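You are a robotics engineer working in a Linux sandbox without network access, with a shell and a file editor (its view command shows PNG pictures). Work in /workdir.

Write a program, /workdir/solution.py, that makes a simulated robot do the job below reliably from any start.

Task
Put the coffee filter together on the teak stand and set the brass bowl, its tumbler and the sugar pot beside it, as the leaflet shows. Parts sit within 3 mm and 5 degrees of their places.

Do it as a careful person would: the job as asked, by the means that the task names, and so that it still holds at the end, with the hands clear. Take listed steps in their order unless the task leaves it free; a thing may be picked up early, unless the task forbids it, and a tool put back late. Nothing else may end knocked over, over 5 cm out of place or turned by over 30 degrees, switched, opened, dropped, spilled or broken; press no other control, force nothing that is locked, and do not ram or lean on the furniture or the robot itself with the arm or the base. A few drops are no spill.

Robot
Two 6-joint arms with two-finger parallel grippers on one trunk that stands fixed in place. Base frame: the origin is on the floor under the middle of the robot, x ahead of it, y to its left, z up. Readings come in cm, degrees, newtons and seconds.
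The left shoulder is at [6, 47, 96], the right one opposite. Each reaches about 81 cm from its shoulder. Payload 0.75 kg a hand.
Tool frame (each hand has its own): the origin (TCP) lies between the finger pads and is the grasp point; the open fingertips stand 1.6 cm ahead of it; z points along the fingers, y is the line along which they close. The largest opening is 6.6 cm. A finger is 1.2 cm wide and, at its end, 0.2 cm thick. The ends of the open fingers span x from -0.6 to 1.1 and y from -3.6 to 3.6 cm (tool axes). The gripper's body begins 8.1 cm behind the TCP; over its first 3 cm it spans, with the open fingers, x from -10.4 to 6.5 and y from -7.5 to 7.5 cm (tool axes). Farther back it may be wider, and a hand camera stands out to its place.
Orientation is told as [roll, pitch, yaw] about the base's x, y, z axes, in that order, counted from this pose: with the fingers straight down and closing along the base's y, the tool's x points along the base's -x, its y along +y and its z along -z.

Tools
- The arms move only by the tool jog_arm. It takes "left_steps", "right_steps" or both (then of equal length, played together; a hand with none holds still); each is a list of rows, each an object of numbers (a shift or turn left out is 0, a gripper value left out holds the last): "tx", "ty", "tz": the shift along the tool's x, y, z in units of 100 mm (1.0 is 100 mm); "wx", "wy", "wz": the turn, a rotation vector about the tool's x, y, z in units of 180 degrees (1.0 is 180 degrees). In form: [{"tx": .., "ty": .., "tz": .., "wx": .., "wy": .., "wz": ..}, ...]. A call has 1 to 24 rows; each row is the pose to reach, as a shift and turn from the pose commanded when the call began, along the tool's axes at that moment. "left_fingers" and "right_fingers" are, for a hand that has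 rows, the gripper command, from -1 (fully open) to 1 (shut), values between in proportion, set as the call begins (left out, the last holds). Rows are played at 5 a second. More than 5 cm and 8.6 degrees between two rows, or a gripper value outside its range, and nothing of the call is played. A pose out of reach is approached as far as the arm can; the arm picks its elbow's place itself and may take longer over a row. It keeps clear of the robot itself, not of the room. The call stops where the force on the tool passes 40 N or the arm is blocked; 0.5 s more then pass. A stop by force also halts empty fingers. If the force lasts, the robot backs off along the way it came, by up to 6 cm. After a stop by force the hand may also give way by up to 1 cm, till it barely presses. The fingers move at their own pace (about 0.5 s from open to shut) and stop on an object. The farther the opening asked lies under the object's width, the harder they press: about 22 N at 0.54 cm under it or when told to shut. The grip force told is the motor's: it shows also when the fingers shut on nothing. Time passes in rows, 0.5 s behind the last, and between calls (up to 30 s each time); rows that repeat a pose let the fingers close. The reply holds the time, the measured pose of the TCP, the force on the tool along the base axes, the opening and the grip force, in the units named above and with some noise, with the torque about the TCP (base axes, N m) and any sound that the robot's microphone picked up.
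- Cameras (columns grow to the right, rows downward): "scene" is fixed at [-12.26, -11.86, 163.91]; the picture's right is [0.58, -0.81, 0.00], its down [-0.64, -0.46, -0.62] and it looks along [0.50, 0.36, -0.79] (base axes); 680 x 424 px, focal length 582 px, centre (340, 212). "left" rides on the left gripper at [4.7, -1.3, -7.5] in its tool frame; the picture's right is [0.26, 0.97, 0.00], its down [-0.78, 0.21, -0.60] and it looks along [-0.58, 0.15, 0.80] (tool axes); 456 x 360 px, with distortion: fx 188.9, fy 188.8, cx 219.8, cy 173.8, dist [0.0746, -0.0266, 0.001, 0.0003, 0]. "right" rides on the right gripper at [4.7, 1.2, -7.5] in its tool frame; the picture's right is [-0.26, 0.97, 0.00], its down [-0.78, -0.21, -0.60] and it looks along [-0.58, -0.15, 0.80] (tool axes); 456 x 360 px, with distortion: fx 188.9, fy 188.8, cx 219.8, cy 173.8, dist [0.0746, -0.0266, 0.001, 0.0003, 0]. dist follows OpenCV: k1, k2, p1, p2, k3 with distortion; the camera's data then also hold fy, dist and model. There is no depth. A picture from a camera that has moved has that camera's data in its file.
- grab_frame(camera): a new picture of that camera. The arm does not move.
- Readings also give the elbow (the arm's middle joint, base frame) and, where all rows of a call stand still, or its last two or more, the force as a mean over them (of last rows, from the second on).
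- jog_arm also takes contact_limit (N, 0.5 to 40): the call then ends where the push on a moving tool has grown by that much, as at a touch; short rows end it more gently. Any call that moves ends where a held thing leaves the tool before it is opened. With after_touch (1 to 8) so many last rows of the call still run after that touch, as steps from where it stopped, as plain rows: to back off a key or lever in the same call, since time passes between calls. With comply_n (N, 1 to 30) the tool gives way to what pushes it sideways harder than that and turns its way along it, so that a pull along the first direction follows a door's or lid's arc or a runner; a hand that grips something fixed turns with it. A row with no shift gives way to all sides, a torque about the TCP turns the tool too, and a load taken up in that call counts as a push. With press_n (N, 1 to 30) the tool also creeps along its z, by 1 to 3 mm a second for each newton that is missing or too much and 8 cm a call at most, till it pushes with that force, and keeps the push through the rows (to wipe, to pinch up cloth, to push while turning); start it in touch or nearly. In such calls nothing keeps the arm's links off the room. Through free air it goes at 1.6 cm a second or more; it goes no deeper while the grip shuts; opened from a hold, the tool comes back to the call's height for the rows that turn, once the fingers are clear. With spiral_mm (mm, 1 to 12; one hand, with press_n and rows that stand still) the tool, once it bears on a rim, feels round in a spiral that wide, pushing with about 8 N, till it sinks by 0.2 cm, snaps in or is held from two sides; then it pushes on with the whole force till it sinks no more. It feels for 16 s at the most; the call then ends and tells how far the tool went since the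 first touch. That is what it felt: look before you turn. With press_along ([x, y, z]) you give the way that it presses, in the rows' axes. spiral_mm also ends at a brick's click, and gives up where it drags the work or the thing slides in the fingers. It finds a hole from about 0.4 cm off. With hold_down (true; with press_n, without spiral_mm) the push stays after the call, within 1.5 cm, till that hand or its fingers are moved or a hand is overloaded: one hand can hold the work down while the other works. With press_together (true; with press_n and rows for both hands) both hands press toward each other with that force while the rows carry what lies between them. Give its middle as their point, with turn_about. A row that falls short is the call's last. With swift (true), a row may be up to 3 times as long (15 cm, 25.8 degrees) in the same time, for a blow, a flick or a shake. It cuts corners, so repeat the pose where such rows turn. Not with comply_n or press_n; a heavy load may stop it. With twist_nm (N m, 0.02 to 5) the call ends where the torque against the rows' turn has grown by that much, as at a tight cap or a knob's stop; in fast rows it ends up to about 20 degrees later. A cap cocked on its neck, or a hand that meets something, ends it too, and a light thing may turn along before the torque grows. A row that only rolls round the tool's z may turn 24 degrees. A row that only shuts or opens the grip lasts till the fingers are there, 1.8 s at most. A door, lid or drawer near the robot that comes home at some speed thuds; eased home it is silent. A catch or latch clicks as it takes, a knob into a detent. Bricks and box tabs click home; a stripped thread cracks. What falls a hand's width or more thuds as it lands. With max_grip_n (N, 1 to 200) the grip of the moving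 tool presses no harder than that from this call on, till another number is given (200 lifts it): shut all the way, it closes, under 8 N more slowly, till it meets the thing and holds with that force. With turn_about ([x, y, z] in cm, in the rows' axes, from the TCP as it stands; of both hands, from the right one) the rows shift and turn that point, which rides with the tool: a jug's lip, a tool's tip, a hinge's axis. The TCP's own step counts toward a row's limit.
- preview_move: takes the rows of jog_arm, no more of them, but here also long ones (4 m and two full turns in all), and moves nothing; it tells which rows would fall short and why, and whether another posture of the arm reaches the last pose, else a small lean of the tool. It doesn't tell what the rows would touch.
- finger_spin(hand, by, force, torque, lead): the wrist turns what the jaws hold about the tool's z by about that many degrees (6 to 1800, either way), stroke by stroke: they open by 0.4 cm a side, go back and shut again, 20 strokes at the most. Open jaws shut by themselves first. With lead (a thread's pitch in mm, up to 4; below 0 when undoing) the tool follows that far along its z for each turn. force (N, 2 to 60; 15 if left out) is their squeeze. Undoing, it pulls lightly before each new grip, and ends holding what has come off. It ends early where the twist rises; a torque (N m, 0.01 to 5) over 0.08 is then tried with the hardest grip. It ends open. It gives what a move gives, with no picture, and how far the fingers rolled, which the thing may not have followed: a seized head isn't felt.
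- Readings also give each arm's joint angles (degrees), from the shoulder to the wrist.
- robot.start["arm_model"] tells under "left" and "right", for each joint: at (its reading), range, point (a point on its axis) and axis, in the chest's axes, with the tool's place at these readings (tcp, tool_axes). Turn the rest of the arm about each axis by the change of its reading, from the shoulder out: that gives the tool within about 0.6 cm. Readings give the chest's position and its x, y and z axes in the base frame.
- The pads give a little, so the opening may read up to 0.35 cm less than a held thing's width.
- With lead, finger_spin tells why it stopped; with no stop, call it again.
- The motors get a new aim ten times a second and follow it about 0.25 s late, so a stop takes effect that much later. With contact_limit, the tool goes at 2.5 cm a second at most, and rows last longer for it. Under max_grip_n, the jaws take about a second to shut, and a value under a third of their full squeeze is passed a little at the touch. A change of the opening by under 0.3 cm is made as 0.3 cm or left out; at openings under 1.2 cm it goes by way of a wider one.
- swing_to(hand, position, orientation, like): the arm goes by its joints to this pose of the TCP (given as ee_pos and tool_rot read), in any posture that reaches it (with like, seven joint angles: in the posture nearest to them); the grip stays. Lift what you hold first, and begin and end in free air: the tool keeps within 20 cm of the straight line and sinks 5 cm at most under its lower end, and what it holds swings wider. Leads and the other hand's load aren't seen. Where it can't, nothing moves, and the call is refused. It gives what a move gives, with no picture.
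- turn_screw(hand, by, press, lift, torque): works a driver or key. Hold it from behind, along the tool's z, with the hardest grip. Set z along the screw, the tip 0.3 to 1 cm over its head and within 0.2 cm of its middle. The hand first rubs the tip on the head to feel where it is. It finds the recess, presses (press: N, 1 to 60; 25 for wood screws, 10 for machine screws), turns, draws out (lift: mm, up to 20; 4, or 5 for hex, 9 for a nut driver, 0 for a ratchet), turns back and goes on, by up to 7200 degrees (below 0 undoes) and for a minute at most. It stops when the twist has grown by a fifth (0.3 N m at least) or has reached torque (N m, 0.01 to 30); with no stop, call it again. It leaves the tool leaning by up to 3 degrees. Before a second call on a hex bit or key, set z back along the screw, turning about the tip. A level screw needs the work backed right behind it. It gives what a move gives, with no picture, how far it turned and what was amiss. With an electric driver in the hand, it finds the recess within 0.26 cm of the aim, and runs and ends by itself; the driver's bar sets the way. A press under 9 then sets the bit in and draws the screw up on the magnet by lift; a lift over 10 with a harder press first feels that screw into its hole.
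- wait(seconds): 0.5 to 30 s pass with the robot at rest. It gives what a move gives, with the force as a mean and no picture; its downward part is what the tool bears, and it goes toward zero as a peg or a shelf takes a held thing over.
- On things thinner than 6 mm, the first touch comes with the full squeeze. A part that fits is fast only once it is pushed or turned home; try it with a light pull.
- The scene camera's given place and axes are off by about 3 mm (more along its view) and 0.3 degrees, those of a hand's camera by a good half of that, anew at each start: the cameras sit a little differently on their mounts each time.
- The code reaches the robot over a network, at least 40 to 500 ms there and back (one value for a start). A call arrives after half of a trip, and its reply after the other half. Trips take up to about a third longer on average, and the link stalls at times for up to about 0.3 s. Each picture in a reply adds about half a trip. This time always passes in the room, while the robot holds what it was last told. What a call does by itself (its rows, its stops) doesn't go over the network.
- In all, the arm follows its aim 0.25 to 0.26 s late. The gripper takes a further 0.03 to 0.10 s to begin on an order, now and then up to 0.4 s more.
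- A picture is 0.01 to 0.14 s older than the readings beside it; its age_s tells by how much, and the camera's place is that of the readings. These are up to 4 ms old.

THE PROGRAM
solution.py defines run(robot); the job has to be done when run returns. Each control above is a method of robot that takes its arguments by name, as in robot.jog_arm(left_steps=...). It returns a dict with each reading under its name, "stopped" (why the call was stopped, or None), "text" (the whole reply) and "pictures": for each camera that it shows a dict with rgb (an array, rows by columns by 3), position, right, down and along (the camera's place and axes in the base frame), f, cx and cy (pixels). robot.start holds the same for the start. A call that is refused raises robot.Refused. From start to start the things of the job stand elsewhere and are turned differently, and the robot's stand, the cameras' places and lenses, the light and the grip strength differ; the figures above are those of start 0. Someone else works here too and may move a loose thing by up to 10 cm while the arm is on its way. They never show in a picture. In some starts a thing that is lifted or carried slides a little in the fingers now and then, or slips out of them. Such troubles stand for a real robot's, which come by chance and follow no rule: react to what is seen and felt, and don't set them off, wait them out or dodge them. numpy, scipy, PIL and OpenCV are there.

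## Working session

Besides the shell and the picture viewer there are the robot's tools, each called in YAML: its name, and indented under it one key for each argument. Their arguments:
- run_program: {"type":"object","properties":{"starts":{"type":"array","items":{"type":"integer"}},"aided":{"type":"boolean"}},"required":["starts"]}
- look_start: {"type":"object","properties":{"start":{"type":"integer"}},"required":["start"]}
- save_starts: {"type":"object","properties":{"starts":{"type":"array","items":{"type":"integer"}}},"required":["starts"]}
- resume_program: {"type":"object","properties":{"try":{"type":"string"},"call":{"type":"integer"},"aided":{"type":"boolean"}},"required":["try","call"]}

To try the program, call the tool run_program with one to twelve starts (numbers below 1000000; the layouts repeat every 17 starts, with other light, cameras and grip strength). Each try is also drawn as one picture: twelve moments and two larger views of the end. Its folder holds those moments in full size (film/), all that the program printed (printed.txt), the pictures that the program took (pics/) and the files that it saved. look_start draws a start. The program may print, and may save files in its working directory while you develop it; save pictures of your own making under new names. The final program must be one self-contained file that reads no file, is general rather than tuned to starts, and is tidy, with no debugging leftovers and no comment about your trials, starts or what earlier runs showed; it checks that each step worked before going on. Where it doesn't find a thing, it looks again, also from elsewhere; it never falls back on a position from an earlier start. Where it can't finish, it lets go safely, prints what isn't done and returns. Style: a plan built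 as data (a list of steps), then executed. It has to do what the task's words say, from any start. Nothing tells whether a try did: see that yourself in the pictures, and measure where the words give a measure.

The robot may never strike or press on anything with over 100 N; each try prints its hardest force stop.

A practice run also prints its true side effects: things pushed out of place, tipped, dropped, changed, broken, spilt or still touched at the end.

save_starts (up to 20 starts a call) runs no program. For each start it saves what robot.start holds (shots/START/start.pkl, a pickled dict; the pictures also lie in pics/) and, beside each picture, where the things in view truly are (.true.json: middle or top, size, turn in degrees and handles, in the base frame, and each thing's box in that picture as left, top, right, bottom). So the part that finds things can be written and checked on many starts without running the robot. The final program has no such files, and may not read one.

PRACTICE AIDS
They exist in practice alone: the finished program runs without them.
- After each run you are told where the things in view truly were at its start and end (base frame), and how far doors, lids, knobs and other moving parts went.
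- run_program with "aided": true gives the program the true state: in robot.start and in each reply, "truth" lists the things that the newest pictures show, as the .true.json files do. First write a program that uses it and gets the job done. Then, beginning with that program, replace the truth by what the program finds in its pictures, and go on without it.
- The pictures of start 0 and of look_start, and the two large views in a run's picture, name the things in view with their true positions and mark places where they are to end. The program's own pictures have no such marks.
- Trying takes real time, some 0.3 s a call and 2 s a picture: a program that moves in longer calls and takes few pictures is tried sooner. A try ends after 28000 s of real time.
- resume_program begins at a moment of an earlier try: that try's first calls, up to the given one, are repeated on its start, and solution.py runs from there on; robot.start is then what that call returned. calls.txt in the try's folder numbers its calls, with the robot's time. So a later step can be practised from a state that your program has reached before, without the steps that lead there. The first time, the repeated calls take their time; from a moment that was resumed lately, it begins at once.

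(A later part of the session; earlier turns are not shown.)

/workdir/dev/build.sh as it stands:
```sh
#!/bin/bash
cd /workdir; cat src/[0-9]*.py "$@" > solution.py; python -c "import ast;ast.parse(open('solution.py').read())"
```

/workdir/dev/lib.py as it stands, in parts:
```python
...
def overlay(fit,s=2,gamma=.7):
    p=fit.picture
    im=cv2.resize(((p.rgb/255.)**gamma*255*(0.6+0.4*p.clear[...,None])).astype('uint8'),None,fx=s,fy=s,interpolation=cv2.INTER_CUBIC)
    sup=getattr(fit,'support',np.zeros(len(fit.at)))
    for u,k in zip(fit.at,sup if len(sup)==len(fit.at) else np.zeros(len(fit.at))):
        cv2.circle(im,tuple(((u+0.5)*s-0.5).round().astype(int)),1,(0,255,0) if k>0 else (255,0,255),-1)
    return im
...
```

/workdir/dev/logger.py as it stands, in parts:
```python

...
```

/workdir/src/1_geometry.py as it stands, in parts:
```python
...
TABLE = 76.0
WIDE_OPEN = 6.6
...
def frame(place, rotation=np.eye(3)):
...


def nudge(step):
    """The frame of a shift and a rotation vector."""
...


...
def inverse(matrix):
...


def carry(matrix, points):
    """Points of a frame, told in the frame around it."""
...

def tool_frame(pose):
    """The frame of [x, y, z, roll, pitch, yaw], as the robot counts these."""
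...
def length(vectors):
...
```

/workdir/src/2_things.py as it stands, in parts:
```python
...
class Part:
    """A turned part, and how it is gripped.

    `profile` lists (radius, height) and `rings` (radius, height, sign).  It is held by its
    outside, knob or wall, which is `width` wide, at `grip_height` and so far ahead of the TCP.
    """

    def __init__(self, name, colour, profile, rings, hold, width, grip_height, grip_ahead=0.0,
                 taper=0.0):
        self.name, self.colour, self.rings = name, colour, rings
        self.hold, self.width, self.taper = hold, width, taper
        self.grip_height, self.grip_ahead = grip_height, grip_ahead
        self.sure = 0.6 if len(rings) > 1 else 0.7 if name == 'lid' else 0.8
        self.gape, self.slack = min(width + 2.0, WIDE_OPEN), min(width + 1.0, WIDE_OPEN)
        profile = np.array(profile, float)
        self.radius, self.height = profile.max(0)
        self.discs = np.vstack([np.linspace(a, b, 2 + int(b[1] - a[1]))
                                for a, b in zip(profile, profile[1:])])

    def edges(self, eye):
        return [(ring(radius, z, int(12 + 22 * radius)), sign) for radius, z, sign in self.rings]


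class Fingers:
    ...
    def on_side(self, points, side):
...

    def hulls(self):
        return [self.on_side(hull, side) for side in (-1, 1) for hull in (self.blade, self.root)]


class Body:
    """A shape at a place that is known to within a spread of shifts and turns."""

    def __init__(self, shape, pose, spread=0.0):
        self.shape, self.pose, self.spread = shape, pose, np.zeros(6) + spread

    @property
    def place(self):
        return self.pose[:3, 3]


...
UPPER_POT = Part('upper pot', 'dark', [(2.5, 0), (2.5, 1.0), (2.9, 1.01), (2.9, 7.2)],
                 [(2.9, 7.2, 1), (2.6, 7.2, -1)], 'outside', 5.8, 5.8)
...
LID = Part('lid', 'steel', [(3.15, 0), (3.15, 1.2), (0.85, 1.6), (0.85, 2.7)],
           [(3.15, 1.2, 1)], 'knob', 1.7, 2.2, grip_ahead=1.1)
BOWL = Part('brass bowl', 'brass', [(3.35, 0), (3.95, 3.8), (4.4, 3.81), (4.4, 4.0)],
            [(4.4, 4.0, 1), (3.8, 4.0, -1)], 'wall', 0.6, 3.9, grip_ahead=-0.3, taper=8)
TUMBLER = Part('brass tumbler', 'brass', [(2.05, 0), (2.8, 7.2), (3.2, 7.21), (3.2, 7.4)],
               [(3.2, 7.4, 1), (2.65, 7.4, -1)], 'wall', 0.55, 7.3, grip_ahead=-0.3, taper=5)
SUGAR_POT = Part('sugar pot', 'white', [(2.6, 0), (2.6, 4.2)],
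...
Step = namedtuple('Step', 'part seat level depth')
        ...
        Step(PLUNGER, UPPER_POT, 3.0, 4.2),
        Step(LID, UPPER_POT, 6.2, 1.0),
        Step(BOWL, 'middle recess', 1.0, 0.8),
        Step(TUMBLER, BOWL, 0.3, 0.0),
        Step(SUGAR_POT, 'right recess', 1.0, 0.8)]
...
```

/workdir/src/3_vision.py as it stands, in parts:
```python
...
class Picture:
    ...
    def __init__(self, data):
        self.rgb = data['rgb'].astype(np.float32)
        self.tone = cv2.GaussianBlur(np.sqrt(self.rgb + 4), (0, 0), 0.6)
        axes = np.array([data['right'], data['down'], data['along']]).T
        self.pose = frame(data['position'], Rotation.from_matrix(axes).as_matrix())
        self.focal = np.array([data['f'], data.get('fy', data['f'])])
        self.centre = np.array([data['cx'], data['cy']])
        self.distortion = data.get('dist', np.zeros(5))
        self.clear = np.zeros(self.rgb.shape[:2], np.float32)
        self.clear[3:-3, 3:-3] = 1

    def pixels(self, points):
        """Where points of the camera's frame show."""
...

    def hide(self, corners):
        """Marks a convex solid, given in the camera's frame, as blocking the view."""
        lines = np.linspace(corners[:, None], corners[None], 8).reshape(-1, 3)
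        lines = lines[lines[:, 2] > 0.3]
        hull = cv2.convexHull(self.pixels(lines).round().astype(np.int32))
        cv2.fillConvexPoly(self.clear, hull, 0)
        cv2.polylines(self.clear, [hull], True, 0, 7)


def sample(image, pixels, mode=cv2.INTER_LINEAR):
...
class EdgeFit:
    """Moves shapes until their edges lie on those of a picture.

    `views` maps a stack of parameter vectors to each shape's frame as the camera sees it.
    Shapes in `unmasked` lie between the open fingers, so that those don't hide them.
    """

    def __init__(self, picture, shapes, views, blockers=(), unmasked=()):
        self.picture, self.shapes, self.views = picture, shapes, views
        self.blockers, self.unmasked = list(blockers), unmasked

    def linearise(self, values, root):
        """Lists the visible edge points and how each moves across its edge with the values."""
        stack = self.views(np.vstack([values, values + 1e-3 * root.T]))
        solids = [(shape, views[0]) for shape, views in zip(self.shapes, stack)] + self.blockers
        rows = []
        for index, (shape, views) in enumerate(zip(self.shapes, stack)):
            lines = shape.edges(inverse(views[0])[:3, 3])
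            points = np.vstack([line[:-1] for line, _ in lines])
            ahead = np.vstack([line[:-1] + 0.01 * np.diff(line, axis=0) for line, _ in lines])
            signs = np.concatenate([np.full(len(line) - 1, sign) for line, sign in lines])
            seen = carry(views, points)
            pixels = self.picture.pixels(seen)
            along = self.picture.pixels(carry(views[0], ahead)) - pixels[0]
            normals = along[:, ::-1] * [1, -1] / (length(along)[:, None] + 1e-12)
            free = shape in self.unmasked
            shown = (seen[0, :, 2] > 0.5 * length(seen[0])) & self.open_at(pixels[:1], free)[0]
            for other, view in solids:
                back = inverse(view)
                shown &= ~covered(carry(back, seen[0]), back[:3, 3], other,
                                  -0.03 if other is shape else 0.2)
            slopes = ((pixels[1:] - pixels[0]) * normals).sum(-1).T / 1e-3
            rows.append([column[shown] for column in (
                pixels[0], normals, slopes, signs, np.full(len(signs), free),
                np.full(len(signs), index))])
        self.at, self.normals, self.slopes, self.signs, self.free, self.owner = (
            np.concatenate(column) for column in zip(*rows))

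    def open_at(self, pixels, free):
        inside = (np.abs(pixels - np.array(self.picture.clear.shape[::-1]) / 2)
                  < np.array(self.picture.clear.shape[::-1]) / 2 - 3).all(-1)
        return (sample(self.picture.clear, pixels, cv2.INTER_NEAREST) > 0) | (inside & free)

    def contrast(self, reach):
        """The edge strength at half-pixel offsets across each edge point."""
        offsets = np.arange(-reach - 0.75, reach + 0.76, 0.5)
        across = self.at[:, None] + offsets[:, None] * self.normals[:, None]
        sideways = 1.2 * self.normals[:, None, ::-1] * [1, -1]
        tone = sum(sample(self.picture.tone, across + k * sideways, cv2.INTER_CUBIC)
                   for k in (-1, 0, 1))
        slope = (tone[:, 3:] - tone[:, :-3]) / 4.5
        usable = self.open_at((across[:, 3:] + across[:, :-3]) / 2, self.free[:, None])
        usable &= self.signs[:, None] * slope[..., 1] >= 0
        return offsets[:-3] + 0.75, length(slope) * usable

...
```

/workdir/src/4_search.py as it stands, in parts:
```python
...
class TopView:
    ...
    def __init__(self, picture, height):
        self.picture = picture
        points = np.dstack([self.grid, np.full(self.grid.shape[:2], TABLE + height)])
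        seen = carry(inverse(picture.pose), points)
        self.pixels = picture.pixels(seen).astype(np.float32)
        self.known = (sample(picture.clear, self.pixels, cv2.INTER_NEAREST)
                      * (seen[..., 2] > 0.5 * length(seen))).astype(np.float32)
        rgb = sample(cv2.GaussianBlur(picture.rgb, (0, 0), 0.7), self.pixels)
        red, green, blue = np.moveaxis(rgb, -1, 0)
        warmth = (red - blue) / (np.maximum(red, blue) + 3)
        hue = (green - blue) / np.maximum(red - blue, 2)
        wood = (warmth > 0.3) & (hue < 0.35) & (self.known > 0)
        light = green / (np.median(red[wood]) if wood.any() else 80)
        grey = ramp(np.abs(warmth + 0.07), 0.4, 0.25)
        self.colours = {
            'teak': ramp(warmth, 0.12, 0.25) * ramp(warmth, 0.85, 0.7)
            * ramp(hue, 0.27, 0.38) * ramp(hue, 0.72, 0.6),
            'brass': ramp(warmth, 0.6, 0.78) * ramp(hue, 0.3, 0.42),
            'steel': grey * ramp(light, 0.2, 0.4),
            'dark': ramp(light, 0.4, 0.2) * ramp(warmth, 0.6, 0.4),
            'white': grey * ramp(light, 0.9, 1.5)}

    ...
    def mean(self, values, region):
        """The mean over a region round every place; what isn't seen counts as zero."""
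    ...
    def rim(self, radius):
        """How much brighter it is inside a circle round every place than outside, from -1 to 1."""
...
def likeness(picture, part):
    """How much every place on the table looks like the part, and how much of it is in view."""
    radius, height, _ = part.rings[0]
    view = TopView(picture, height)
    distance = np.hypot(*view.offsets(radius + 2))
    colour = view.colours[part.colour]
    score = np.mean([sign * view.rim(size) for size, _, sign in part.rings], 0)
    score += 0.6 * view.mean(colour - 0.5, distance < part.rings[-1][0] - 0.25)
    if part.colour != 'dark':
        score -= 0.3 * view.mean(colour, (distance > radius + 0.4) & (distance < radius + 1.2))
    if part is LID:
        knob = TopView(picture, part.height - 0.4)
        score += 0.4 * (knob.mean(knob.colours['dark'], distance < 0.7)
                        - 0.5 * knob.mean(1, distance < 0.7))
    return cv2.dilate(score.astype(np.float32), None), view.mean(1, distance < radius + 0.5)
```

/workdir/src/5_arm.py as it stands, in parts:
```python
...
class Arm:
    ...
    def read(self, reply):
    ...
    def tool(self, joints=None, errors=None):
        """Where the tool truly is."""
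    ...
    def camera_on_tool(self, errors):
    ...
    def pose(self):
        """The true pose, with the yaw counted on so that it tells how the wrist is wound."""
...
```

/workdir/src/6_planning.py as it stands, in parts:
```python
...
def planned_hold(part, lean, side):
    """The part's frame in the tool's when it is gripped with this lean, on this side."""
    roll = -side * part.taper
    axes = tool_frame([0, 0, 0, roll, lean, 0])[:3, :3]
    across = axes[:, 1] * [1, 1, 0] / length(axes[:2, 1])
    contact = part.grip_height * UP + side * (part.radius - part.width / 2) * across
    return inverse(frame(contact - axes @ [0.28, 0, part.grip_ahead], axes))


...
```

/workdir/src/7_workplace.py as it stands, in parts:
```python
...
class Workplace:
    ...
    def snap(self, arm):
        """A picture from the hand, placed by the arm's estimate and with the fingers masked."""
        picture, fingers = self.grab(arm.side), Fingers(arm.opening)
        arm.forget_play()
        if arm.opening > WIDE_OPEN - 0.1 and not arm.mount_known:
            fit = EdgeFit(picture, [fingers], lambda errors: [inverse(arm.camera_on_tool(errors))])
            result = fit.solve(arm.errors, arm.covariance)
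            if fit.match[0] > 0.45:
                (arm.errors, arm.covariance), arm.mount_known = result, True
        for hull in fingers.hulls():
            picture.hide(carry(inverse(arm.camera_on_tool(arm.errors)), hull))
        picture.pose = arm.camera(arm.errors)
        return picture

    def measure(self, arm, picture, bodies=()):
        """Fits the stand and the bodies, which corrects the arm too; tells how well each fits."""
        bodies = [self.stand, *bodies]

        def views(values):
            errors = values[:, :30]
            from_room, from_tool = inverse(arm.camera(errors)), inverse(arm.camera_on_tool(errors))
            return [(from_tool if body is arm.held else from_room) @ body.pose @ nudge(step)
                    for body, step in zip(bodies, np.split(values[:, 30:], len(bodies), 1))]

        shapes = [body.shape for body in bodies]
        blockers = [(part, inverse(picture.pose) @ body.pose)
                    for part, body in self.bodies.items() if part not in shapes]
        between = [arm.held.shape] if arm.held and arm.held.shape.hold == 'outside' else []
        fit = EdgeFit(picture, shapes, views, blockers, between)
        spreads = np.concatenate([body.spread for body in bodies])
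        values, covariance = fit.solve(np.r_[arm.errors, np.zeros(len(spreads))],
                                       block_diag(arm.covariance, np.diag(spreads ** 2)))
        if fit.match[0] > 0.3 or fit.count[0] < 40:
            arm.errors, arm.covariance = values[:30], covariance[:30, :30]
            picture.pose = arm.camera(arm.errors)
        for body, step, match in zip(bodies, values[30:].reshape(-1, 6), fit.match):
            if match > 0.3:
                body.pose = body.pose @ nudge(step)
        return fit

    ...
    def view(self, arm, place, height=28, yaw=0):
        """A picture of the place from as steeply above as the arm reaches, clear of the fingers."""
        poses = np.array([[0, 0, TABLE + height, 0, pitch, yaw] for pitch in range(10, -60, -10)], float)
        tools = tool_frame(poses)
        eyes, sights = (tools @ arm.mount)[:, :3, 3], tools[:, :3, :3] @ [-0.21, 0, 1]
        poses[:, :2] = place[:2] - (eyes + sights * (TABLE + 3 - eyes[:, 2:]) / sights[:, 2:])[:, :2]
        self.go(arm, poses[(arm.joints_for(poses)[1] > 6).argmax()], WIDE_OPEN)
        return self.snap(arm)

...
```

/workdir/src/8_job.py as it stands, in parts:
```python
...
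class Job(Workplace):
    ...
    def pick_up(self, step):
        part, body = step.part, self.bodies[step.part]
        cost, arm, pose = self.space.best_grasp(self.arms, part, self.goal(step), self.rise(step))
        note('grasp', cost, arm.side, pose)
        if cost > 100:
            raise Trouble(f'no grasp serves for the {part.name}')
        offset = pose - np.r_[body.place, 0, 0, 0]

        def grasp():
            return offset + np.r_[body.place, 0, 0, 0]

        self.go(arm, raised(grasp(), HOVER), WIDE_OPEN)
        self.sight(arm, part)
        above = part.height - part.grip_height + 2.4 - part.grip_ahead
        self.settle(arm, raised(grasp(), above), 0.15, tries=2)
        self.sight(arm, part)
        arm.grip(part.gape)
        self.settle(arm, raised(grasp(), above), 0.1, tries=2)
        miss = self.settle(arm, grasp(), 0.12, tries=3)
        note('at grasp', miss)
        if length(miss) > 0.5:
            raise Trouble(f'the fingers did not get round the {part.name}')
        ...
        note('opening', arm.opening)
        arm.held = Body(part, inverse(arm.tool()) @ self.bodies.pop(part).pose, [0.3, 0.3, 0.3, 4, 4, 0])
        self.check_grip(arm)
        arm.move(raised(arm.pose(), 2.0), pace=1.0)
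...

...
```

View /workdir/pics/crop.png

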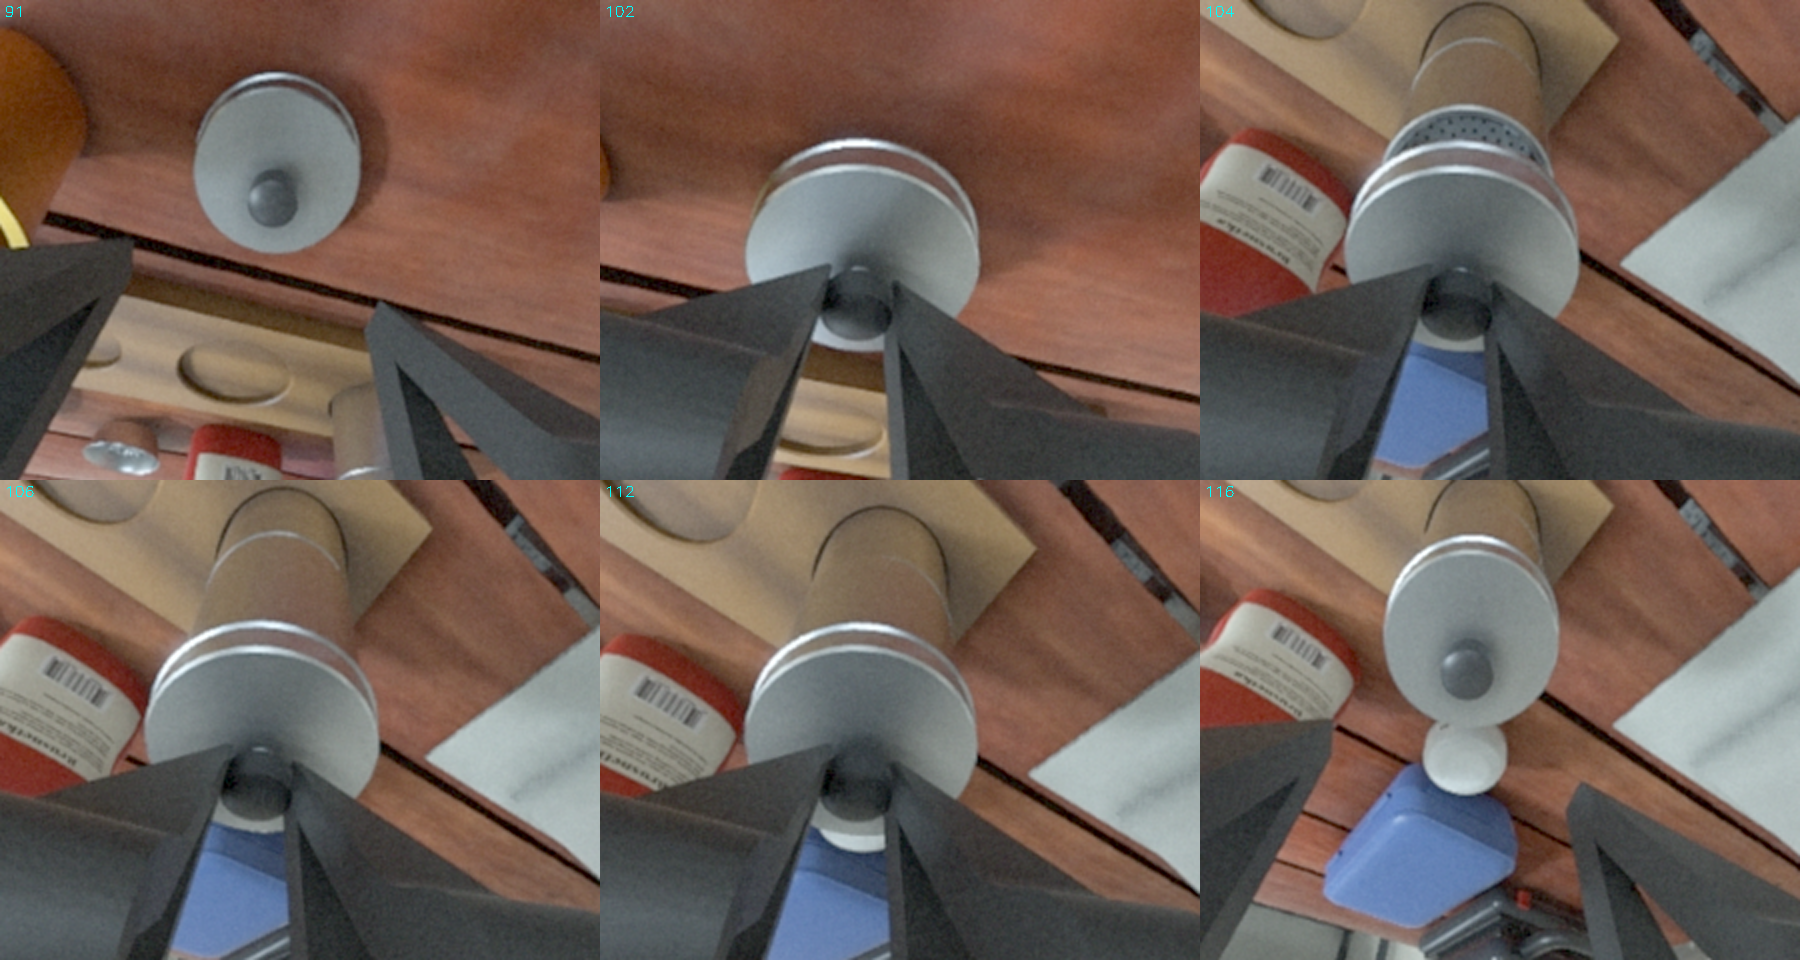

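```bash
cd /workdir && python - <<'E'
def sub(f,a,b):
    s=open(f).read(); assert s.count(a)==1,(f,a,s.count(a)); open(f,'w').write(s.replace(a,b))
T='src/2_things.py'
sub(T,'''    """A shape at a place that is known to within a spread of shifts and turns."""

    def __init__(self, shape, pose, spread=0.0):
        self.shape, self.pose, self.spread = shape, pose, np.zeros(6) + spread

    @property
    def place(self):
        return self.pose[:3, 3]
''','''    """A shape at a pose that is known to within a spread of shifts, and of turns about a pivot."""

    def __init__(self, shape, pose, spread=0.0, pivot=None):
        self.shape, self.pose, self.spread = shape, pose, np.zeros(6) + spread
        self.pivot = pivot

    @property
    def place(self):
        return self.pose[:3, 3]

    def moved(self, step):
        pivot = self.place if self.pivot is None else self.pivot
        return frame(pivot) @ nudge(step) @ frame(-pivot) @ self.pose
''')
sub(T,'''    outside, knob or wall, which is `width` wide, at `grip_height` and so far ahead of the TCP.
    """
''','''    outside, knob or wall, which is `width` wide, at `grip_height` and so far ahead of the TCP.
    A wall lies firmly in fingers that are rolled by `taper`, to touch it under its lip too.
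    """
    PLAY = {'outside': [0.25, 0.04, 0.25, 0.4, 2, 0.4], 'knob': [0.2, 0.05, 0.2, 1.2, 2, 1.2],
            'wall': [0.25, 0.08, 0.25, 4, 3, 2]}
''')
sub(T,'''        self.gape, self.slack = min(width + 2.0, WIDE_OPEN), min(width + 1.0, WIDE_OPEN)
''','''        self.contact, self.play = np.array([0.28, 0, grip_ahead]), np.array(self.PLAY[hold])
        self.gape, self.slack = np.minimum(width + np.array([2.0, 1.0]) + taper / 15, WIDE_OPEN)
''')
sub(T,"grip_ahead=-0.3, taper=8)","grip_ahead=-0.3, taper=20)")
sub(T,"grip_ahead=-0.3, taper=5)","grip_ahead=-0.3, taper=13)")
sub(T,"[(3.15, 1.2, 1)], 'knob', 1.7","[(3.1, 1.15, 1), (3.17, 0.05, 1)], 'knob', 1.7")
sub(T,"self.sure = 0.6 if len(rings) > 1 else 0.7 if name == 'lid' else 0.8","self.sure = 0.7 if name == 'lid' else 0.6 if len(rings) > 1 else 0.8")
sub(T,"Step(LID, UPPER_POT, 6.2, 1.0)","Step(LID, UPPER_POT, 6.25, 0.95)")
sub(T,"Step(TUMBLER, BOWL, 0.3, 0.0)","Step(TUMBLER, BOWL, 0.4, 0.0)")
sub(T,'''    def hulls(self):
        return [self.on_side(hull, side) for side in (-1, 1) for hull in (self.blade, self.root)]
''','''    def hulls(self, side):
        return [self.on_side(hull, side) for hull in (self.blade, self.root)]
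''')
S='src/4_search.py'
sub(S,"score = np.mean([sign * view.rim(size) for size, _, sign in part.rings], 0)","rims = [(size, sign) for size, z, sign in part.rings if z == height]\n    score = np.mean([sign * view.rim(size) for size, sign in rims], 0)")
sub(S,"distance < part.rings[-1][0] - 0.25","distance < rims[-1][0] - 0.25")
sub(S,"""        self.known = (sample(picture.clear, self.pixels, cv2.INTER_NEAREST)
                      * (seen[..., 2] > 0.5 * length(seen))).astype(np.float32)""","""        self.known = (picture.shows(self.pixels) & (seen[..., 2] > 0.5 * length(seen))).astype(np.float32)""")
V='src/3_vision.py'
sub(V,'''        self.clear = np.zeros(self.rgb.shape[:2], np.float32)
        self.clear[3:-3, 3:-3] = 1
''','''        self.clear = np.zeros(self.rgb.shape[:2] + (2,), np.uint8)
        self.clear[3:-3, 3:-3] = 1
''')
sub(V,'''    def hide(self, corners):
        """Marks a convex solid, given in the camera's frame, as blocking the view."""
''','''    def hide(self, corners, finger):
        """Marks a convex piece of a finger, given in the camera's frame, as blocking the view."""
''')
sub(V,'''        cv2.fillConvexPoly(self.clear, hull, 0)
        cv2.polylines(self.clear, [hull], True, 0, 7)
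''','''        mask = self.clear[..., finger].copy()
        cv2.fillConvexPoly(mask, hull, 0)
        self.clear[..., finger] = cv2.polylines(mask, [hull], True, 0, 7)

    def shows(self, pixels, before=False):
        """Which pixels show the room, or else a finger that the thing looked for lies before."""
        middle = np.array(self.rgb.shape[1::-1]) / 2
        return ((np.abs(pixels - middle) < middle - 3).all(-1)
                & ((sample(self.clear, pixels, cv2.INTER_NEAREST) > 0) | before).all(-1))
''')
sub(V,'''    Shapes in `unmasked` lie between the open fingers, so that those don't hide them.
    """

    def __init__(self, picture, shapes, views, blockers=(), unmasked=()):
        self.picture, self.shapes, self.views = picture, shapes, views
        self.blockers, self.unmasked = list(blockers), unmasked
''','''    `before` tells of a held shape which of the two fingers don't hide it.
    """

    def __init__(self, picture, shapes, views, blockers=(), before=()):
        self.picture, self.shapes, self.views = picture, shapes, views
        self.blockers, self.before = list(blockers), dict(before)
''')
sub(V,'''            free = shape in self.unmasked
            shown = (seen[0, :, 2] > 0.5 * length(seen[0])) & self.open_at(pixels[:1], free)[0]
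''','''            free = np.tile(self.before.get(shape, (False, False)), (len(points), 1))
            shown = (seen[0, :, 2] > 0.5 * length(seen[0])) & self.picture.shows(pixels[:1], free)[0]
''')
sub(V,'''                pixels[0], normals, slopes, signs, np.full(len(signs), free),
                np.full(len(signs), index))])''','''                pixels[0], normals, slopes, signs, free, np.full(len(signs), index))])''')
sub(V,'''    def open_at(self, pixels, free):
        inside = (np.abs(pixels - np.array(self.picture.clear.shape[::-1]) / 2)
                  < np.array(self.picture.clear.shape[::-1]) / 2 - 3).all(-1)
        return (sample(self.picture.clear, pixels, cv2.INTER_NEAREST) > 0) | (inside & free)

''','')
sub(V,"usable = self.open_at((across","usable = self.picture.shows((across")
P='src/6_planning.py'
sub(P,"axes @ [0.28, 0, part.grip_ahead]","axes @ part.contact")
W='src/7_workplace.py'
sub(W,'''        for hull in fingers.hulls():
            picture.hide(carry(inverse(arm.camera_on_tool(arm.errors)), hull))
''','''        for finger, side in enumerate((-1, 1)):
            for hull in fingers.hulls(side):
                picture.hide(carry(inverse(arm.camera_on_tool(arm.errors)), hull), finger)
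''')
sub(W,"from_room) @ body.pose @ nudge(step)","from_room) @ body.moved(step)")
sub(W,'''        between = [arm.held.shape] if arm.held and arm.held.shape.hold == 'outside' else []
        fit = EdgeFit(picture, shapes, views, blockers, between)
''','''        before = {}
        if arm.held:
            part, side = arm.held.shape, arm.held.place[1]
            before[part] = {'outside': (True, True), 'knob': (False, False),
                            'wall': (side > 0, side < 0)}[part.hold]
        fit = EdgeFit(picture, shapes, views, blockers, before)
''')
sub(W,"body.pose = body.pose @ nudge(step)","body.pose = body.moved(step)")
sub(W,'''        poses = np.array([[0, 0, TABLE + height, 0, pitch, yaw] for pitch in range(10, -60, -10)], float)
''','''        pitches, shares = np.mgrid[10:-50:-10, 1:0.4:-0.1].T.reshape(-1, 2).T
        poses = np.array([[0, 0, TABLE + height, 0, pitch, yaw] for pitch in pitches], float)
        places = arm.shoulder[:2] + np.outer(shares, place[:2] - arm.shoulder[:2])
''')
sub(W,"poses[:, :2] = place[:2] - (eyes","poses[:, :2] = places - (eyes")
J='src/8_job.py'
sub(J,'''        arm.held = Body(part, inverse(arm.tool()) @ self.bodies.pop(part).pose, [0.3, 0.3, 0.3, 4, 4, 0])
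''','''        hold = inverse(arm.tool()) @ self.bodies.pop(part).pose
        hold[1, 3] = (inverse(tool_frame(grasp())) @ body.pose)[1, 3]
        arm.held = Body(part, hold, part.play, part.contact)
''')
sub('dev/lib.py',"0.4*p.clear[...,None]","0.4*p.clear.min(-1)[...,None]")
E
dev/build.sh dev/logger.py; cd dev; python rp.py 010_start4 0 50 | cut -c1-170 | tail -12; cat t6.py; python t6.py 0 4 8 11
```

```text
load [0.   0.77] [ 0 46] [29.97 12.13 78.02] 0.52 [ 1.15 -0.    3.64] 1.23
load [0.75 0.67 0.8 ] [189  47  62] [45.2  11.46 91.88] 1.64 [ 1.16 -0.02  3.68] 1.23
load [0.73 0.71 0.78] [182  47  55] [45.44 11.53 89.54] 1.41 [ 1.18 -0.02  3.76] 1.23
load [0.67 0.   0.57] [160   0  61] [45.72 11.36 85.13] 0.48 [ 1.18 -0.02  3.76] 1.23
seat [-0.03 -0.02 -0.04] [ 0.19 -0.18  0.14] [-0.03 -0.09  0.12]
placed plunger [0.72 0.  ] [188   0] [-0.03 -0.09  0.12] 0.0
grasp 0.48 left [ 32.99   0.67  79.33   0.   -15.     0.25]
sight lid [0.58 0.77] [157  33] [33.43  0.89 76.01]
sight lid [0.58 0.79] [155  39] [33.46  0.85 76.01]
at grasp [-0.06  0.21 -0.33]
opening 1.65
End('diverged at 101: grab_frame vs jog_arm')
from lib import *
import time
NAMES=dict(zip(PARTS,['empty lower pot','upper coffee pot','coffee plunger','filter lid','brass bowl','brass tumbler','sugar pot']))
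for s in map(int,sys.argv[1:]):
    class R: start=pickle.load(open(f'/workdir/shots/{s}/start.pkl','rb'))
    T=things(json.load(open(f'/workdir/shots/{s}/pics/000_scene.true.json')))
    arms=[Arm(R,'left'),Arm(R,'right')]; stand=Body(STAND,frame(T['teak coffee stand']['centre'][:2]+[76]))
    B={p:Body(p,frame(T[NAMES[p]]['centre'][:2]+[76])) for p in PARTS}; sp=Space(stand,B); t=time.time(); print('start',s,stand.place)
    for st in PLAN:
        goal=(B[st.seat].place if st.seat in B else stand.place+[0,STAND.recesses[st.seat][0],0])+UP*st.level
        rise=max(st.depth+2.5,6 if st.part is TUMBLER else 0,5); g=sp.best_grasp(arms,st.part,goal,rise); hold=inverse(tool_frame(g.pose))@B[st.part].pose
        j1=sp.judge(g.arm,g.pose,st.part.gape,B[st.part].place)
        c,p=sp.best_pose(g.arm,hold,st.part,goal,rise,st.part.slack,.5); j2=sp.judge(g.arm,p,st.part.slack,goal)
        print('  ',st.part.name[:11].ljust(11),'%6.1f'%g.cost,g.arm.side[0],g.pose[3:].round(),np.array(j1).round(1),round(p[5]),np.array(j2).round(1))
        B[st.part].pose=frame(goal)
    print(time.time()-t)
start 0 [50.5 17.3 76. ]
   lower pot      2.1 l [  0. -30.  48.] [28.2  2.5  0.4] 6 [12.2  2.8  0. ]
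   upper pot      0.6 l [  0. -15.  39.] [21.5  4.6  0. ] -24 [32.3  7.4  0. ]
   plunger        0.5 l [  0. -15.  -3.] [13.5  2.4  0. ] 16 [40.   6.3  0.1]
   lid            0.5 l [  0. -15. -31.] [13.6  1.9  0. ] -14 [38.4  7.4  0. ]
   brass bowl     0.9 l [ 20. -10. -99.] [11.5  1.8  0. ] -14 [16.9  1.2  0. ]
   brass tumbl    0.2 l [13. -5. -0.] [25.8  3.8  0. ] -24 [25.   4.7  0. ]
   sugar pot      0.8 l [  0. -15.   3.] [19.5  1.9  0. ] 19 [14.   1.1  0.1]
5.852915287017822
start 4 [45.5  2.3 76. ]
   lower pot      1.6 l [  0. -30.  47.] [34.3  3.6  0. ] -2 [22.6  2.7  0. ]
   upper pot      1.9 l [  0. -30.  45.] [40.4  1.8  0.3] -2 [29.9  7.4  0. ]
   plunger        0.4 l [  0. -15.   5.] [25.8  2.4  0. ] 18 [35.3  6.3  0. ]
   lid            0.4 l [  0. -15.   1.] [26.6  1.8  0. ] -12 [41.1  7.4  0. ]
   brass bowl     0.5 r [ 20.   0. -23.] [15.5  1.8  0. ] -29 [24.1  1.2  0. ]
   brass tumbl    0.2 r [13.  0.  5.] [30.2  3.6  0. ] -29 [20.  5.  0.]
   sugar pot      0.8 r [  0. -15.  -3.] [18.5  1.6  0. ] 25 [26.3  1.1  0. ]
5.865286350250244
start 8 [45.5 12.3 76. ]
   lower pot      2.1 l [  0. -35.  50.] [36.3  3.1  0. ] 7 [16.8  2.8  0. ]
   upper pot      1.2 l [  0. -25.  40.] [26.6  3.1  0.1] -3 [23.1  7.4  0. ]
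   plunger        0.5 l [  0. -15.  -5.] [12.3  2.4  0. ] 17 [40.9  6.3  0. ]
   lid            0.4 l [  0. -15.  -2.] [24.7  1.8  0. ] -13 [37.7  7.4  0. ]
   brass bowl     1.4 r [ 20. -20. -35.] [14.8  1.9  0. ] -4 [5.9 1.3 0. ]
   brass tumbl    0.3 l [ 13. -10.  -9.] [12.6  2.2  0. ] -21 [27.2  4.6  0. ]
   sugar pot      0.9 l [  0. -15. -42.] [12.3  1.9  0. ] 22 [11.7  1.1  0. ]
6.364976644515991
start 11 [55.5  2.3 76. ]
   lower pot      2.0 l [  0. -30.  52.] [20.7  1.1  0.1] 5 [21.7  2.3  0. ]
   upper pot      1.3 l [  0. -25.  45.] [36.9  4.7  0.2] 5 [24.6  7.4  0. ]
   plunger        0.5 l [  0. -15.   5.] [31.9  2.7  0. ] -15 [22.   6.3  0.1]
   lid            0.4 l [  0. -15.  -9.] [19.   1.8  0. ] -15 [23.2  7.4  0. ]
   brass bowl     0.9 r [ 20. -15.  -9.] [16.1  1.9  0. ] -15 [8.8 1.2 0. ]
   brass tumbl    0.8 l [-13. -20.  -4.] [18.8  5.5  0. ] 28 [13.8  1.5  0. ]
   sugar pot      1.0 r [  0. -20.  -2.] [22.8  2.   0. ] 19 [12.4  1.2  0. ]
6.772058010101318
```

```bash
cd /workdir && cat > dev/ed.py <<'E'
def sub(f,a,b):
    import glob
    f=glob.glob(f'/workdir/src/{f}_*.py')[0] if isinstance(f,int) else f
    s=open(f).read(); assert s.count(a)==1,(f,a,s.count(a)); open(f,'w').write(s.replace(a,b))
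E
cd dev; python - <<'E'
from ed import sub
sub(2,"[(3.15, 0), (3.15, 1.2), (0.85, 1.6), (0.85, 2.7)]","[(3.17, 0), (3.1, 1.15), (0.85, 1.5), (0.85, 2.7)]")
E
./build.sh dev/logger.py; python rp.py 010_start4 90 95 | cut -c1-170 | grep '#'
```

```text
# 91 [0.59 0.74] [158 117]  lid err [0.14 0.   0.04] tilt 0.0/0
# 94 [0.58 0.77] [155 115]  lid err [ 0.17 -0.03  0.02] tilt 0.0/0
```

run_program:
  starts: [0,6,8,11]
  aided: true

```text
start 0: the program ran to its end; ended at 347 s after 195 calls; force stops 0; side effects: none; picture: runs/011_start0/film.png
truly, at the start (base frame, cm): empty lower pot middle [49.4, 37.9, 79.0], turned -92.0 degrees; upper coffee pot middle [37.2, 35.2, 79.6], turned -159.0 degrees; coffee plunger middle [38.7, 25.5, 78.0], turned -96.0 degrees; filter lid middle [39.0, 18.1, 77.3], turned -90.0 degrees; brass bowl middle [50.3, -3.6, 78.0], turned -90.0 degrees; brass tumbler middle [36.7, 10.1, 79.7], turned -91.0 degrees; sugar pot middle [36.8, -0.6, 78.1], turned 114.0 degrees; leaflet middle [44.4, 63.5, 89.3], turned -90.0 degrees; cucumber round middle [40.8, -14.3, 77.5], turned 52.0 degrees; tomato ketchup bottle flip lid middle [62.5, 20.0, 96.0], turned to -0.0 degrees (shut 0.0, open 150.0); dial middle [61.0, 33.0, 80.8], turned to 0.0 degrees (shut 0.0, open 355.0); kitchen timer middle [61.0, 33.0, 77.7], turned 90.0 degrees; teak coffee stand middle [50.5, 17.3, 76.9], turned -90.0 degrees; cucumber round middle [40.8, -21.8, 77.5], turned 115.0 degrees; tomato ketchup bottle middle [62.5, 20.0, 85.8], turned 82.0 degrees; tomato round middle [48.2, -18.0, 77.6], turned 134.0 degrees
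truly, at the end (base frame, cm): empty lower pot middle [50.4, 26.9, 80.0], turned -125.0 degrees; upper coffee pot middle [50.4, 26.9, 85.6], turned 147.0 degrees; filter lid middle [50.5, 26.9, 89.6], turned -42.0 degrees; brass bowl middle [50.4, 17.2, 79.0], turned -6.0 degrees; brass tumbler middle [50.5, 17.3, 81.1], turned -115.0 degrees; sugar pot middle [50.5, 7.8, 79.1], turned 139.0 degrees; cucumber round middle [40.8, -36.8, 77.5], turned 139.0 degrees; leaflet middle [44.4, 63.5, 89.3], turned -90.0 degrees; cucumber round middle [40.8, -29.2, 77.5], turned -11.0 degrees; tomato round middle [48.2, -33.0, 77.6], turned -83.0 degrees; cucumber round middle [40.8, -21.8, 77.5], turned 115.0 degrees; pale wooden board middle [44.5, -25.5, 76.6], turned -90.0 degrees; tomato round middle [48.2, -25.5, 77.6], turned 6.0 degrees
truly, parts that move: tomato ketchup bottle flip lid turns from 0 (shut) to 150 (open) degrees: -0 at the start, -0 to -0 on the way, -0 at the end; dial turns from 0 (shut) to 355 (open) degrees: 0 at the start, 0 to 0 on the way, 0 at the end; lunch box lid turns from 0 (shut) to 105 (open) degrees: -0 at the start, -0 to -0 on the way, -0 at the end; sandwich press switch turns from -7 (shut) to 7 (open) degrees: -7 at the start, -7 to -7 on the way, -7 at the end

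start 6: the program ran to its end; ended at 132 s after 79 calls; force stops 0; side effects: none; picture: runs/011_start6/film.png
truly, at the start (base frame, cm): empty lower pot middle [44.5, 20.8, 79.0], turned -90.0 degrees; upper coffee pot middle [34.1, 20.3, 79.6], turned -86.0 degrees; coffee plunger middle [32.4, 11.0, 78.0], turned -99.0 degrees; filter lid middle [31.8, 1.2, 77.3], turned -98.0 degrees; brass bowl middle [45.2, -18.3, 78.0], turned -90.0 degrees; brass tumbler middle [31.7, -8.8, 79.7], turned -87.0 degrees; sugar pot middle [31.2, -20.6, 78.1], turned -76.0 degrees; tomato ketchup bottle flip lid middle [57.5, 5.0, 96.0], turned to -0.0 degrees (shut 0.0, open 150.0); cucumber round middle [35.8, -29.2, 77.5], turned 52.0 degrees; teak coffee stand middle [45.5, 2.3, 76.9], turned -90.0 degrees; tomato round middle [43.2, -33.0, 77.6], turned 134.0 degrees; tomato ketchup bottle middle [57.5, 5.0, 85.8], turned 82.0 degrees; cucumber round middle [35.8, -36.7, 77.5], turned 115.0 degrees; dial middle [56.0, 18.0, 80.8], turned to 0.0 degrees (shut 0.0, open 355.0); small steel dip bowl middle [56.2, -15.0, 77.8], turned 90.0 degrees; tomato round middle [43.2, -40.5, 77.6], turned 6.0 degrees
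truly, at the end (base frame, cm): empty lower pot middle [45.4, 11.9, 80.0], turned -137.0 degrees; upper coffee pot middle [45.4, 11.9, 85.6], turned -135.0 degrees; coffee plunger middle [32.7, 11.2, 78.0], turned -103.0 degrees; filter lid middle [31.8, 1.2, 77.3], turned -98.0 degrees; brass bowl middle [45.2, -18.3, 78.0], turned -90.0 degrees; brass tumbler middle [31.7, -8.8, 79.7], turned -87.0 degrees; sugar pot middle [31.2, -20.6, 78.1], turned -76.0 degrees; teak coffee stand middle [45.5, 2.3, 76.9], turned -90.0 degrees; tomato ketchup bottle flip lid middle [57.5, 5.0, 96.0], turned to -0.0 degrees (shut 0.0, open 150.0); tomato ketchup bottle middle [57.5, 5.0, 85.8], turned 82.0 degrees; dial middle [56.0, 18.0, 80.8], turned to 0.0 degrees (shut 0.0, open 355.0); kitchen timer middle [56.0, 18.0, 77.7], turned 90.0 degrees; cucumber round middle [35.8, -44.2, 77.5], turned -11.0 degrees; tiny steel salt bowl middle [59.8, -4.5, 77.4], turned 90.0 degrees; cucumber round middle [35.8, -36.7, 77.5], turned 115.0 degrees; cucumber round middle [35.8, -51.8, 77.5], turned 139.0 degrees
truly, parts that move: tomato ketchup bottle flip lid turns from 0 (shut) to 150 (open) degrees: -0 at the start, -0 to -0 on the way, -0 at the end; dial turns from 0 (shut) to 355 (open) degrees: 0 at the start, 0 to 0 on the way, 0 at the end; lunch box lid turns from 0 (shut) to 105 (open) degrees: -0 at the start, -0 to -0 on the way, -0 at the end
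Traceback (most recent call last):
  File "solution.py", line 1106, in run
    try: _run(log)
         ~~~~^^^^^
  File "solution.py", line 1086, in run
    Job(robot).carry_out(PLAN)
    ~~~~~~~~~~~~~~~~~~~~^^^^^^
  File "solution.py", line 1077, in carry_out
    self.put_down(self.pick_up(step), step)
    ~~~~~~~~~~~~~^^^^^^^^^^^^^^^^^^^^^^^^^^
  File "solution.py", line 1042, in put_down
    self.go(arm, over(rise))
    ~~~~~~~^^^^^^^^^^^^^^^^^
  File "solution.py", line 864, in go
    arm.move(*waypoints, pace=2.5 if arm.held else 3.0, opening=opening)
    ~~~~~~~~^^^^^^^^^^^^^^^^^^^^^^^^^^^^^^^^^^^^^^^^^^^^^^^^^^^^^^^^^^^^
  File "solution.py", line 632, in move
    self.play(self.chain(np.vstack([aims, aims[-1:]]))[0], opening)
    ~~~~~~~~~^^^^^^^^^^^^^^^^^^^^^^^^^^^^^^^^^^^^^^^^^^^^^^^^^^^^^^
  File "solution.py", line 614, in play
    raise Trouble(f"the {self.side} arm was stopped: {reply['stopped']}")
<run_path>.Trouble: the left arm was stopped: stopped in row 6 (left hand): the held thing left the tool; the commanded pose is now the measured one

start 8: the program ran to its end; ended at 400 s after 209 calls; force stops 0; side effects: none; picture: runs/011_start8/film.png
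truly, at the start (base frame, cm): empty lower pot middle [47.1, 31.8, 79.0], turned -94.0 degrees; upper coffee pot middle [34.0, 30.8, 79.6], turned -90.0 degrees; coffee plunger middle [30.5, 22.8, 78.0], turned -33.0 degrees; filter lid middle [33.4, 11.4, 77.3], turned -71.0 degrees; brass bowl middle [45.0, -7.7, 78.0], turned -90.0 degrees; brass tumbler middle [33.8, 0.8, 79.7], turned -84.0 degrees; sugar pot middle [34.7, -7.8, 78.1], turned -156.0 degrees; cucumber round middle [35.8, -19.3, 77.5], turned 52.0 degrees; tomato ketchup bottle flip lid middle [57.5, 15.0, 96.0], turned to -0.0 degrees (shut 0.0, open 150.0); tomato round middle [43.2, -23.0, 77.6], turned 134.0 degrees; cucumber round middle [35.8, -26.8, 77.5], turned 115.0 degrees; small steel dip bowl middle [56.2, -5.0, 77.8], turned 90.0 degrees; teak coffee stand middle [45.5, 12.3, 76.9], turned -90.0 degrees; pale wooden board middle [39.5, -30.5, 76.6], turned -90.0 degrees; tomato round middle [43.2, -30.5, 77.6], turned 6.0 degrees; tomato ketchup bottle middle [57.5, 15.0, 85.8], turned 82.0 degrees
truly, at the end (base frame, cm): empty lower pot middle [45.5, 21.8, 80.0], turned -137.0 degrees; upper coffee pot middle [45.4, 21.8, 85.6], turned -132.0 degrees; filter lid middle [45.4, 21.8, 89.6], turned -60.0 degrees; brass bowl middle [45.5, 12.2, 79.0], turned 1.0 degrees; brass tumbler middle [45.6, 12.3, 81.1], turned -86.0 degrees; sugar pot middle [45.4, 2.7, 79.1], turned -103.0 degrees; leaflet middle [39.4, 58.5, 89.3], turned -90.0 degrees; cucumber round middle [35.8, -41.8, 77.5], turned 139.0 degrees; cucumber round middle [35.8, -34.2, 77.5], turned -11.0 degrees; cucumber round middle [35.8, -26.8, 77.5], turned 115.0 degrees; tomato round middle [43.2, -38.0,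 77.6], turned -83.0 degrees; pale wooden board middle [39.5, -30.5, 76.6], turned -90.0 degrees; tomato round middle [43.2, -30.5, 77.6], turned 6.0 degrees; cucumber round middle [35.8, -19.3, 77.5], turned 52.0 degrees; tomato round middle [43.2, -23.0, 77.6], turned 134.0 degrees; tomato ketchup bottle flip lid middle [57.5, 15.0, 96.0], turned to -0.0 degrees (shut 0.0, open 150.0)
truly, parts that move: tomato ketchup bottle flip lid turns from 0 (shut) to 150 (open) degrees: -0 at the start, -0 to -0 on the way, -0 at the end; dial turns from 0 (shut) to 355 (open) degrees: 0 at the start, 0 to 0 on the way, 0 at the end; lunch box lid turns from 0 (shut) to 105 (open) degrees: -0 at the start, -0 to -0 on the way, -0 at the end

start 11: the program ran to its end; ended at 259 s after 164 calls; force stops 0; side effects: none; picture: runs/011_start11/film.png
truly, at the start (base frame, cm): empty lower pot middle [54.1, 21.4, 79.0], turned -89.0 degrees; upper coffee pot middle [44.0, 20.8, 79.6], turned -90.0 degrees; coffee plunger middle [42.0, 10.6, 78.0], turned -98.0 degrees; filter lid middle [44.2, 2.6, 77.3], turned -94.0 degrees; brass bowl middle [55.0, -17.7, 78.0], turned -90.0 degrees; brass tumbler middle [44.3, -5.9, 79.7], turned -84.0 degrees; sugar pot middle [45.0, -16.3, 78.1], turned -171.0 degrees; cucumber round middle [45.8, -29.2, 77.5], turned 52.0 degrees; cucumber round middle [45.8, -36.7, 77.5], turned 115.0 degrees; tomato round middle [53.2, -33.0, 77.6], turned 134.0 degrees; teak coffee stand middle [55.5, 2.3, 76.9], turned -90.0 degrees; small steel dip bowl middle [66.2, -15.0, 77.8], turned 90.0 degrees; pale wooden board middle [49.5, -40.5, 76.6], turned -90.0 degrees; tomato round middle [53.2, -40.5, 77.6],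 turned 6.0 degrees; cucumber round middle [45.8, -44.2, 77.5], turned -11.0 degrees; tomato ketchup bottle flip lid middle [67.5, 5.0, 96.0], turned to -0.0 degrees (shut 0.0, open 150.0)
truly, at the end (base frame, cm): empty lower pot middle [55.5, 11.8, 80.0], turned -146.0 degrees; upper coffee pot middle [55.4, 11.8, 85.6], turned -145.0 degrees; filter lid middle [55.5, 11.8, 89.6], turned -109.0 degrees; brass bowl middle [55.3, 2.0, 79.4], turned -103.0 degrees; brass tumbler middle [44.3, -5.9, 79.7], turned -84.0 degrees; sugar pot middle [45.0, -16.3, 78.1], turned -171.0 degrees; teak coffee stand middle [55.5, 2.3, 76.9], turned -90.0 degrees; tomato ketchup bottle middle [67.5, 5.0, 85.8], turned 82.0 degrees; tiny steel salt bowl middle [69.8, -4.5, 77.4], turned 90.0 degrees; small steel dip bowl middle [66.2, -15.0, 77.8], turned 90.0 degrees; tomato ketchup bottle flip lid middle [67.5, 5.0, 96.0], turned to -0.0 degrees (shut 0.0, open 150.0); dial middle [66.0, 18.0, 80.8], turned to 0.0 degrees (shut 0.0, open 355.0); kitchen timer middle [66.0, 18.0, 77.7], turned 90.0 degrees; cucumber round middle [45.8, -29.2, 77.5], turned 52.0 degrees; tomato round middle [53.2, -33.0, 77.6], turned 134.0 degrees; cucumber round middle [45.8, -36.7, 77.5], turned 115.0 degrees
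truly, parts that move: tomato ketchup bottle flip lid turns from 0 (shut) to 150 (open) degrees: -0 at the start, -0 to -0 on the way, -0 at the end; dial turns from 0 (shut) to 355 (open) degrees: 0 at the start, 0 to 0 on the way, 0 at the end; lunch box lid turns from 0 (shut) to 105 (open) degrees: -0 at the start, -0 to -0 on the way, -0 at the end
Traceback (most recent call last):
  File "solution.py", line 1106, in run
    try: _run(log)
         ~~~~^^^^^
  File "solution.py", line 1086, in run
    Job(robot).carry_out(PLAN)
    ~~~~~~~~~~~~~~~~~~~~^^^^^^
  File "solution.py", line 1077, in carry_out
    self.put_down(self.pick_up(step), step)
    ~~~~~~~~~~~~~^^^^^^^^^^^^^^^^^^^^^^^^^^
  File "solution.py", line 1056, in put_down
    self.let_go(arm, step)
    ~~~~~~~~~~~^^^^^^^^^^^
  File "solution.py", line 1063, in let_go
    arm.move(raised(arm.pose(), max(HOVER, step.depth + 2.5)), pace=1.5)
    ~~~~~~~~^^^^^^^^^^^^^^^^^^^^^^^^^^^^^^^^^^^^^^^^^^^^^^^^^^^^^^^^^^^^
  File "solution.py", line 626, in move
    raise Trouble(f'the {self.side} arm does not reach')
<run_path>.Trouble: the right arm does not reach
```

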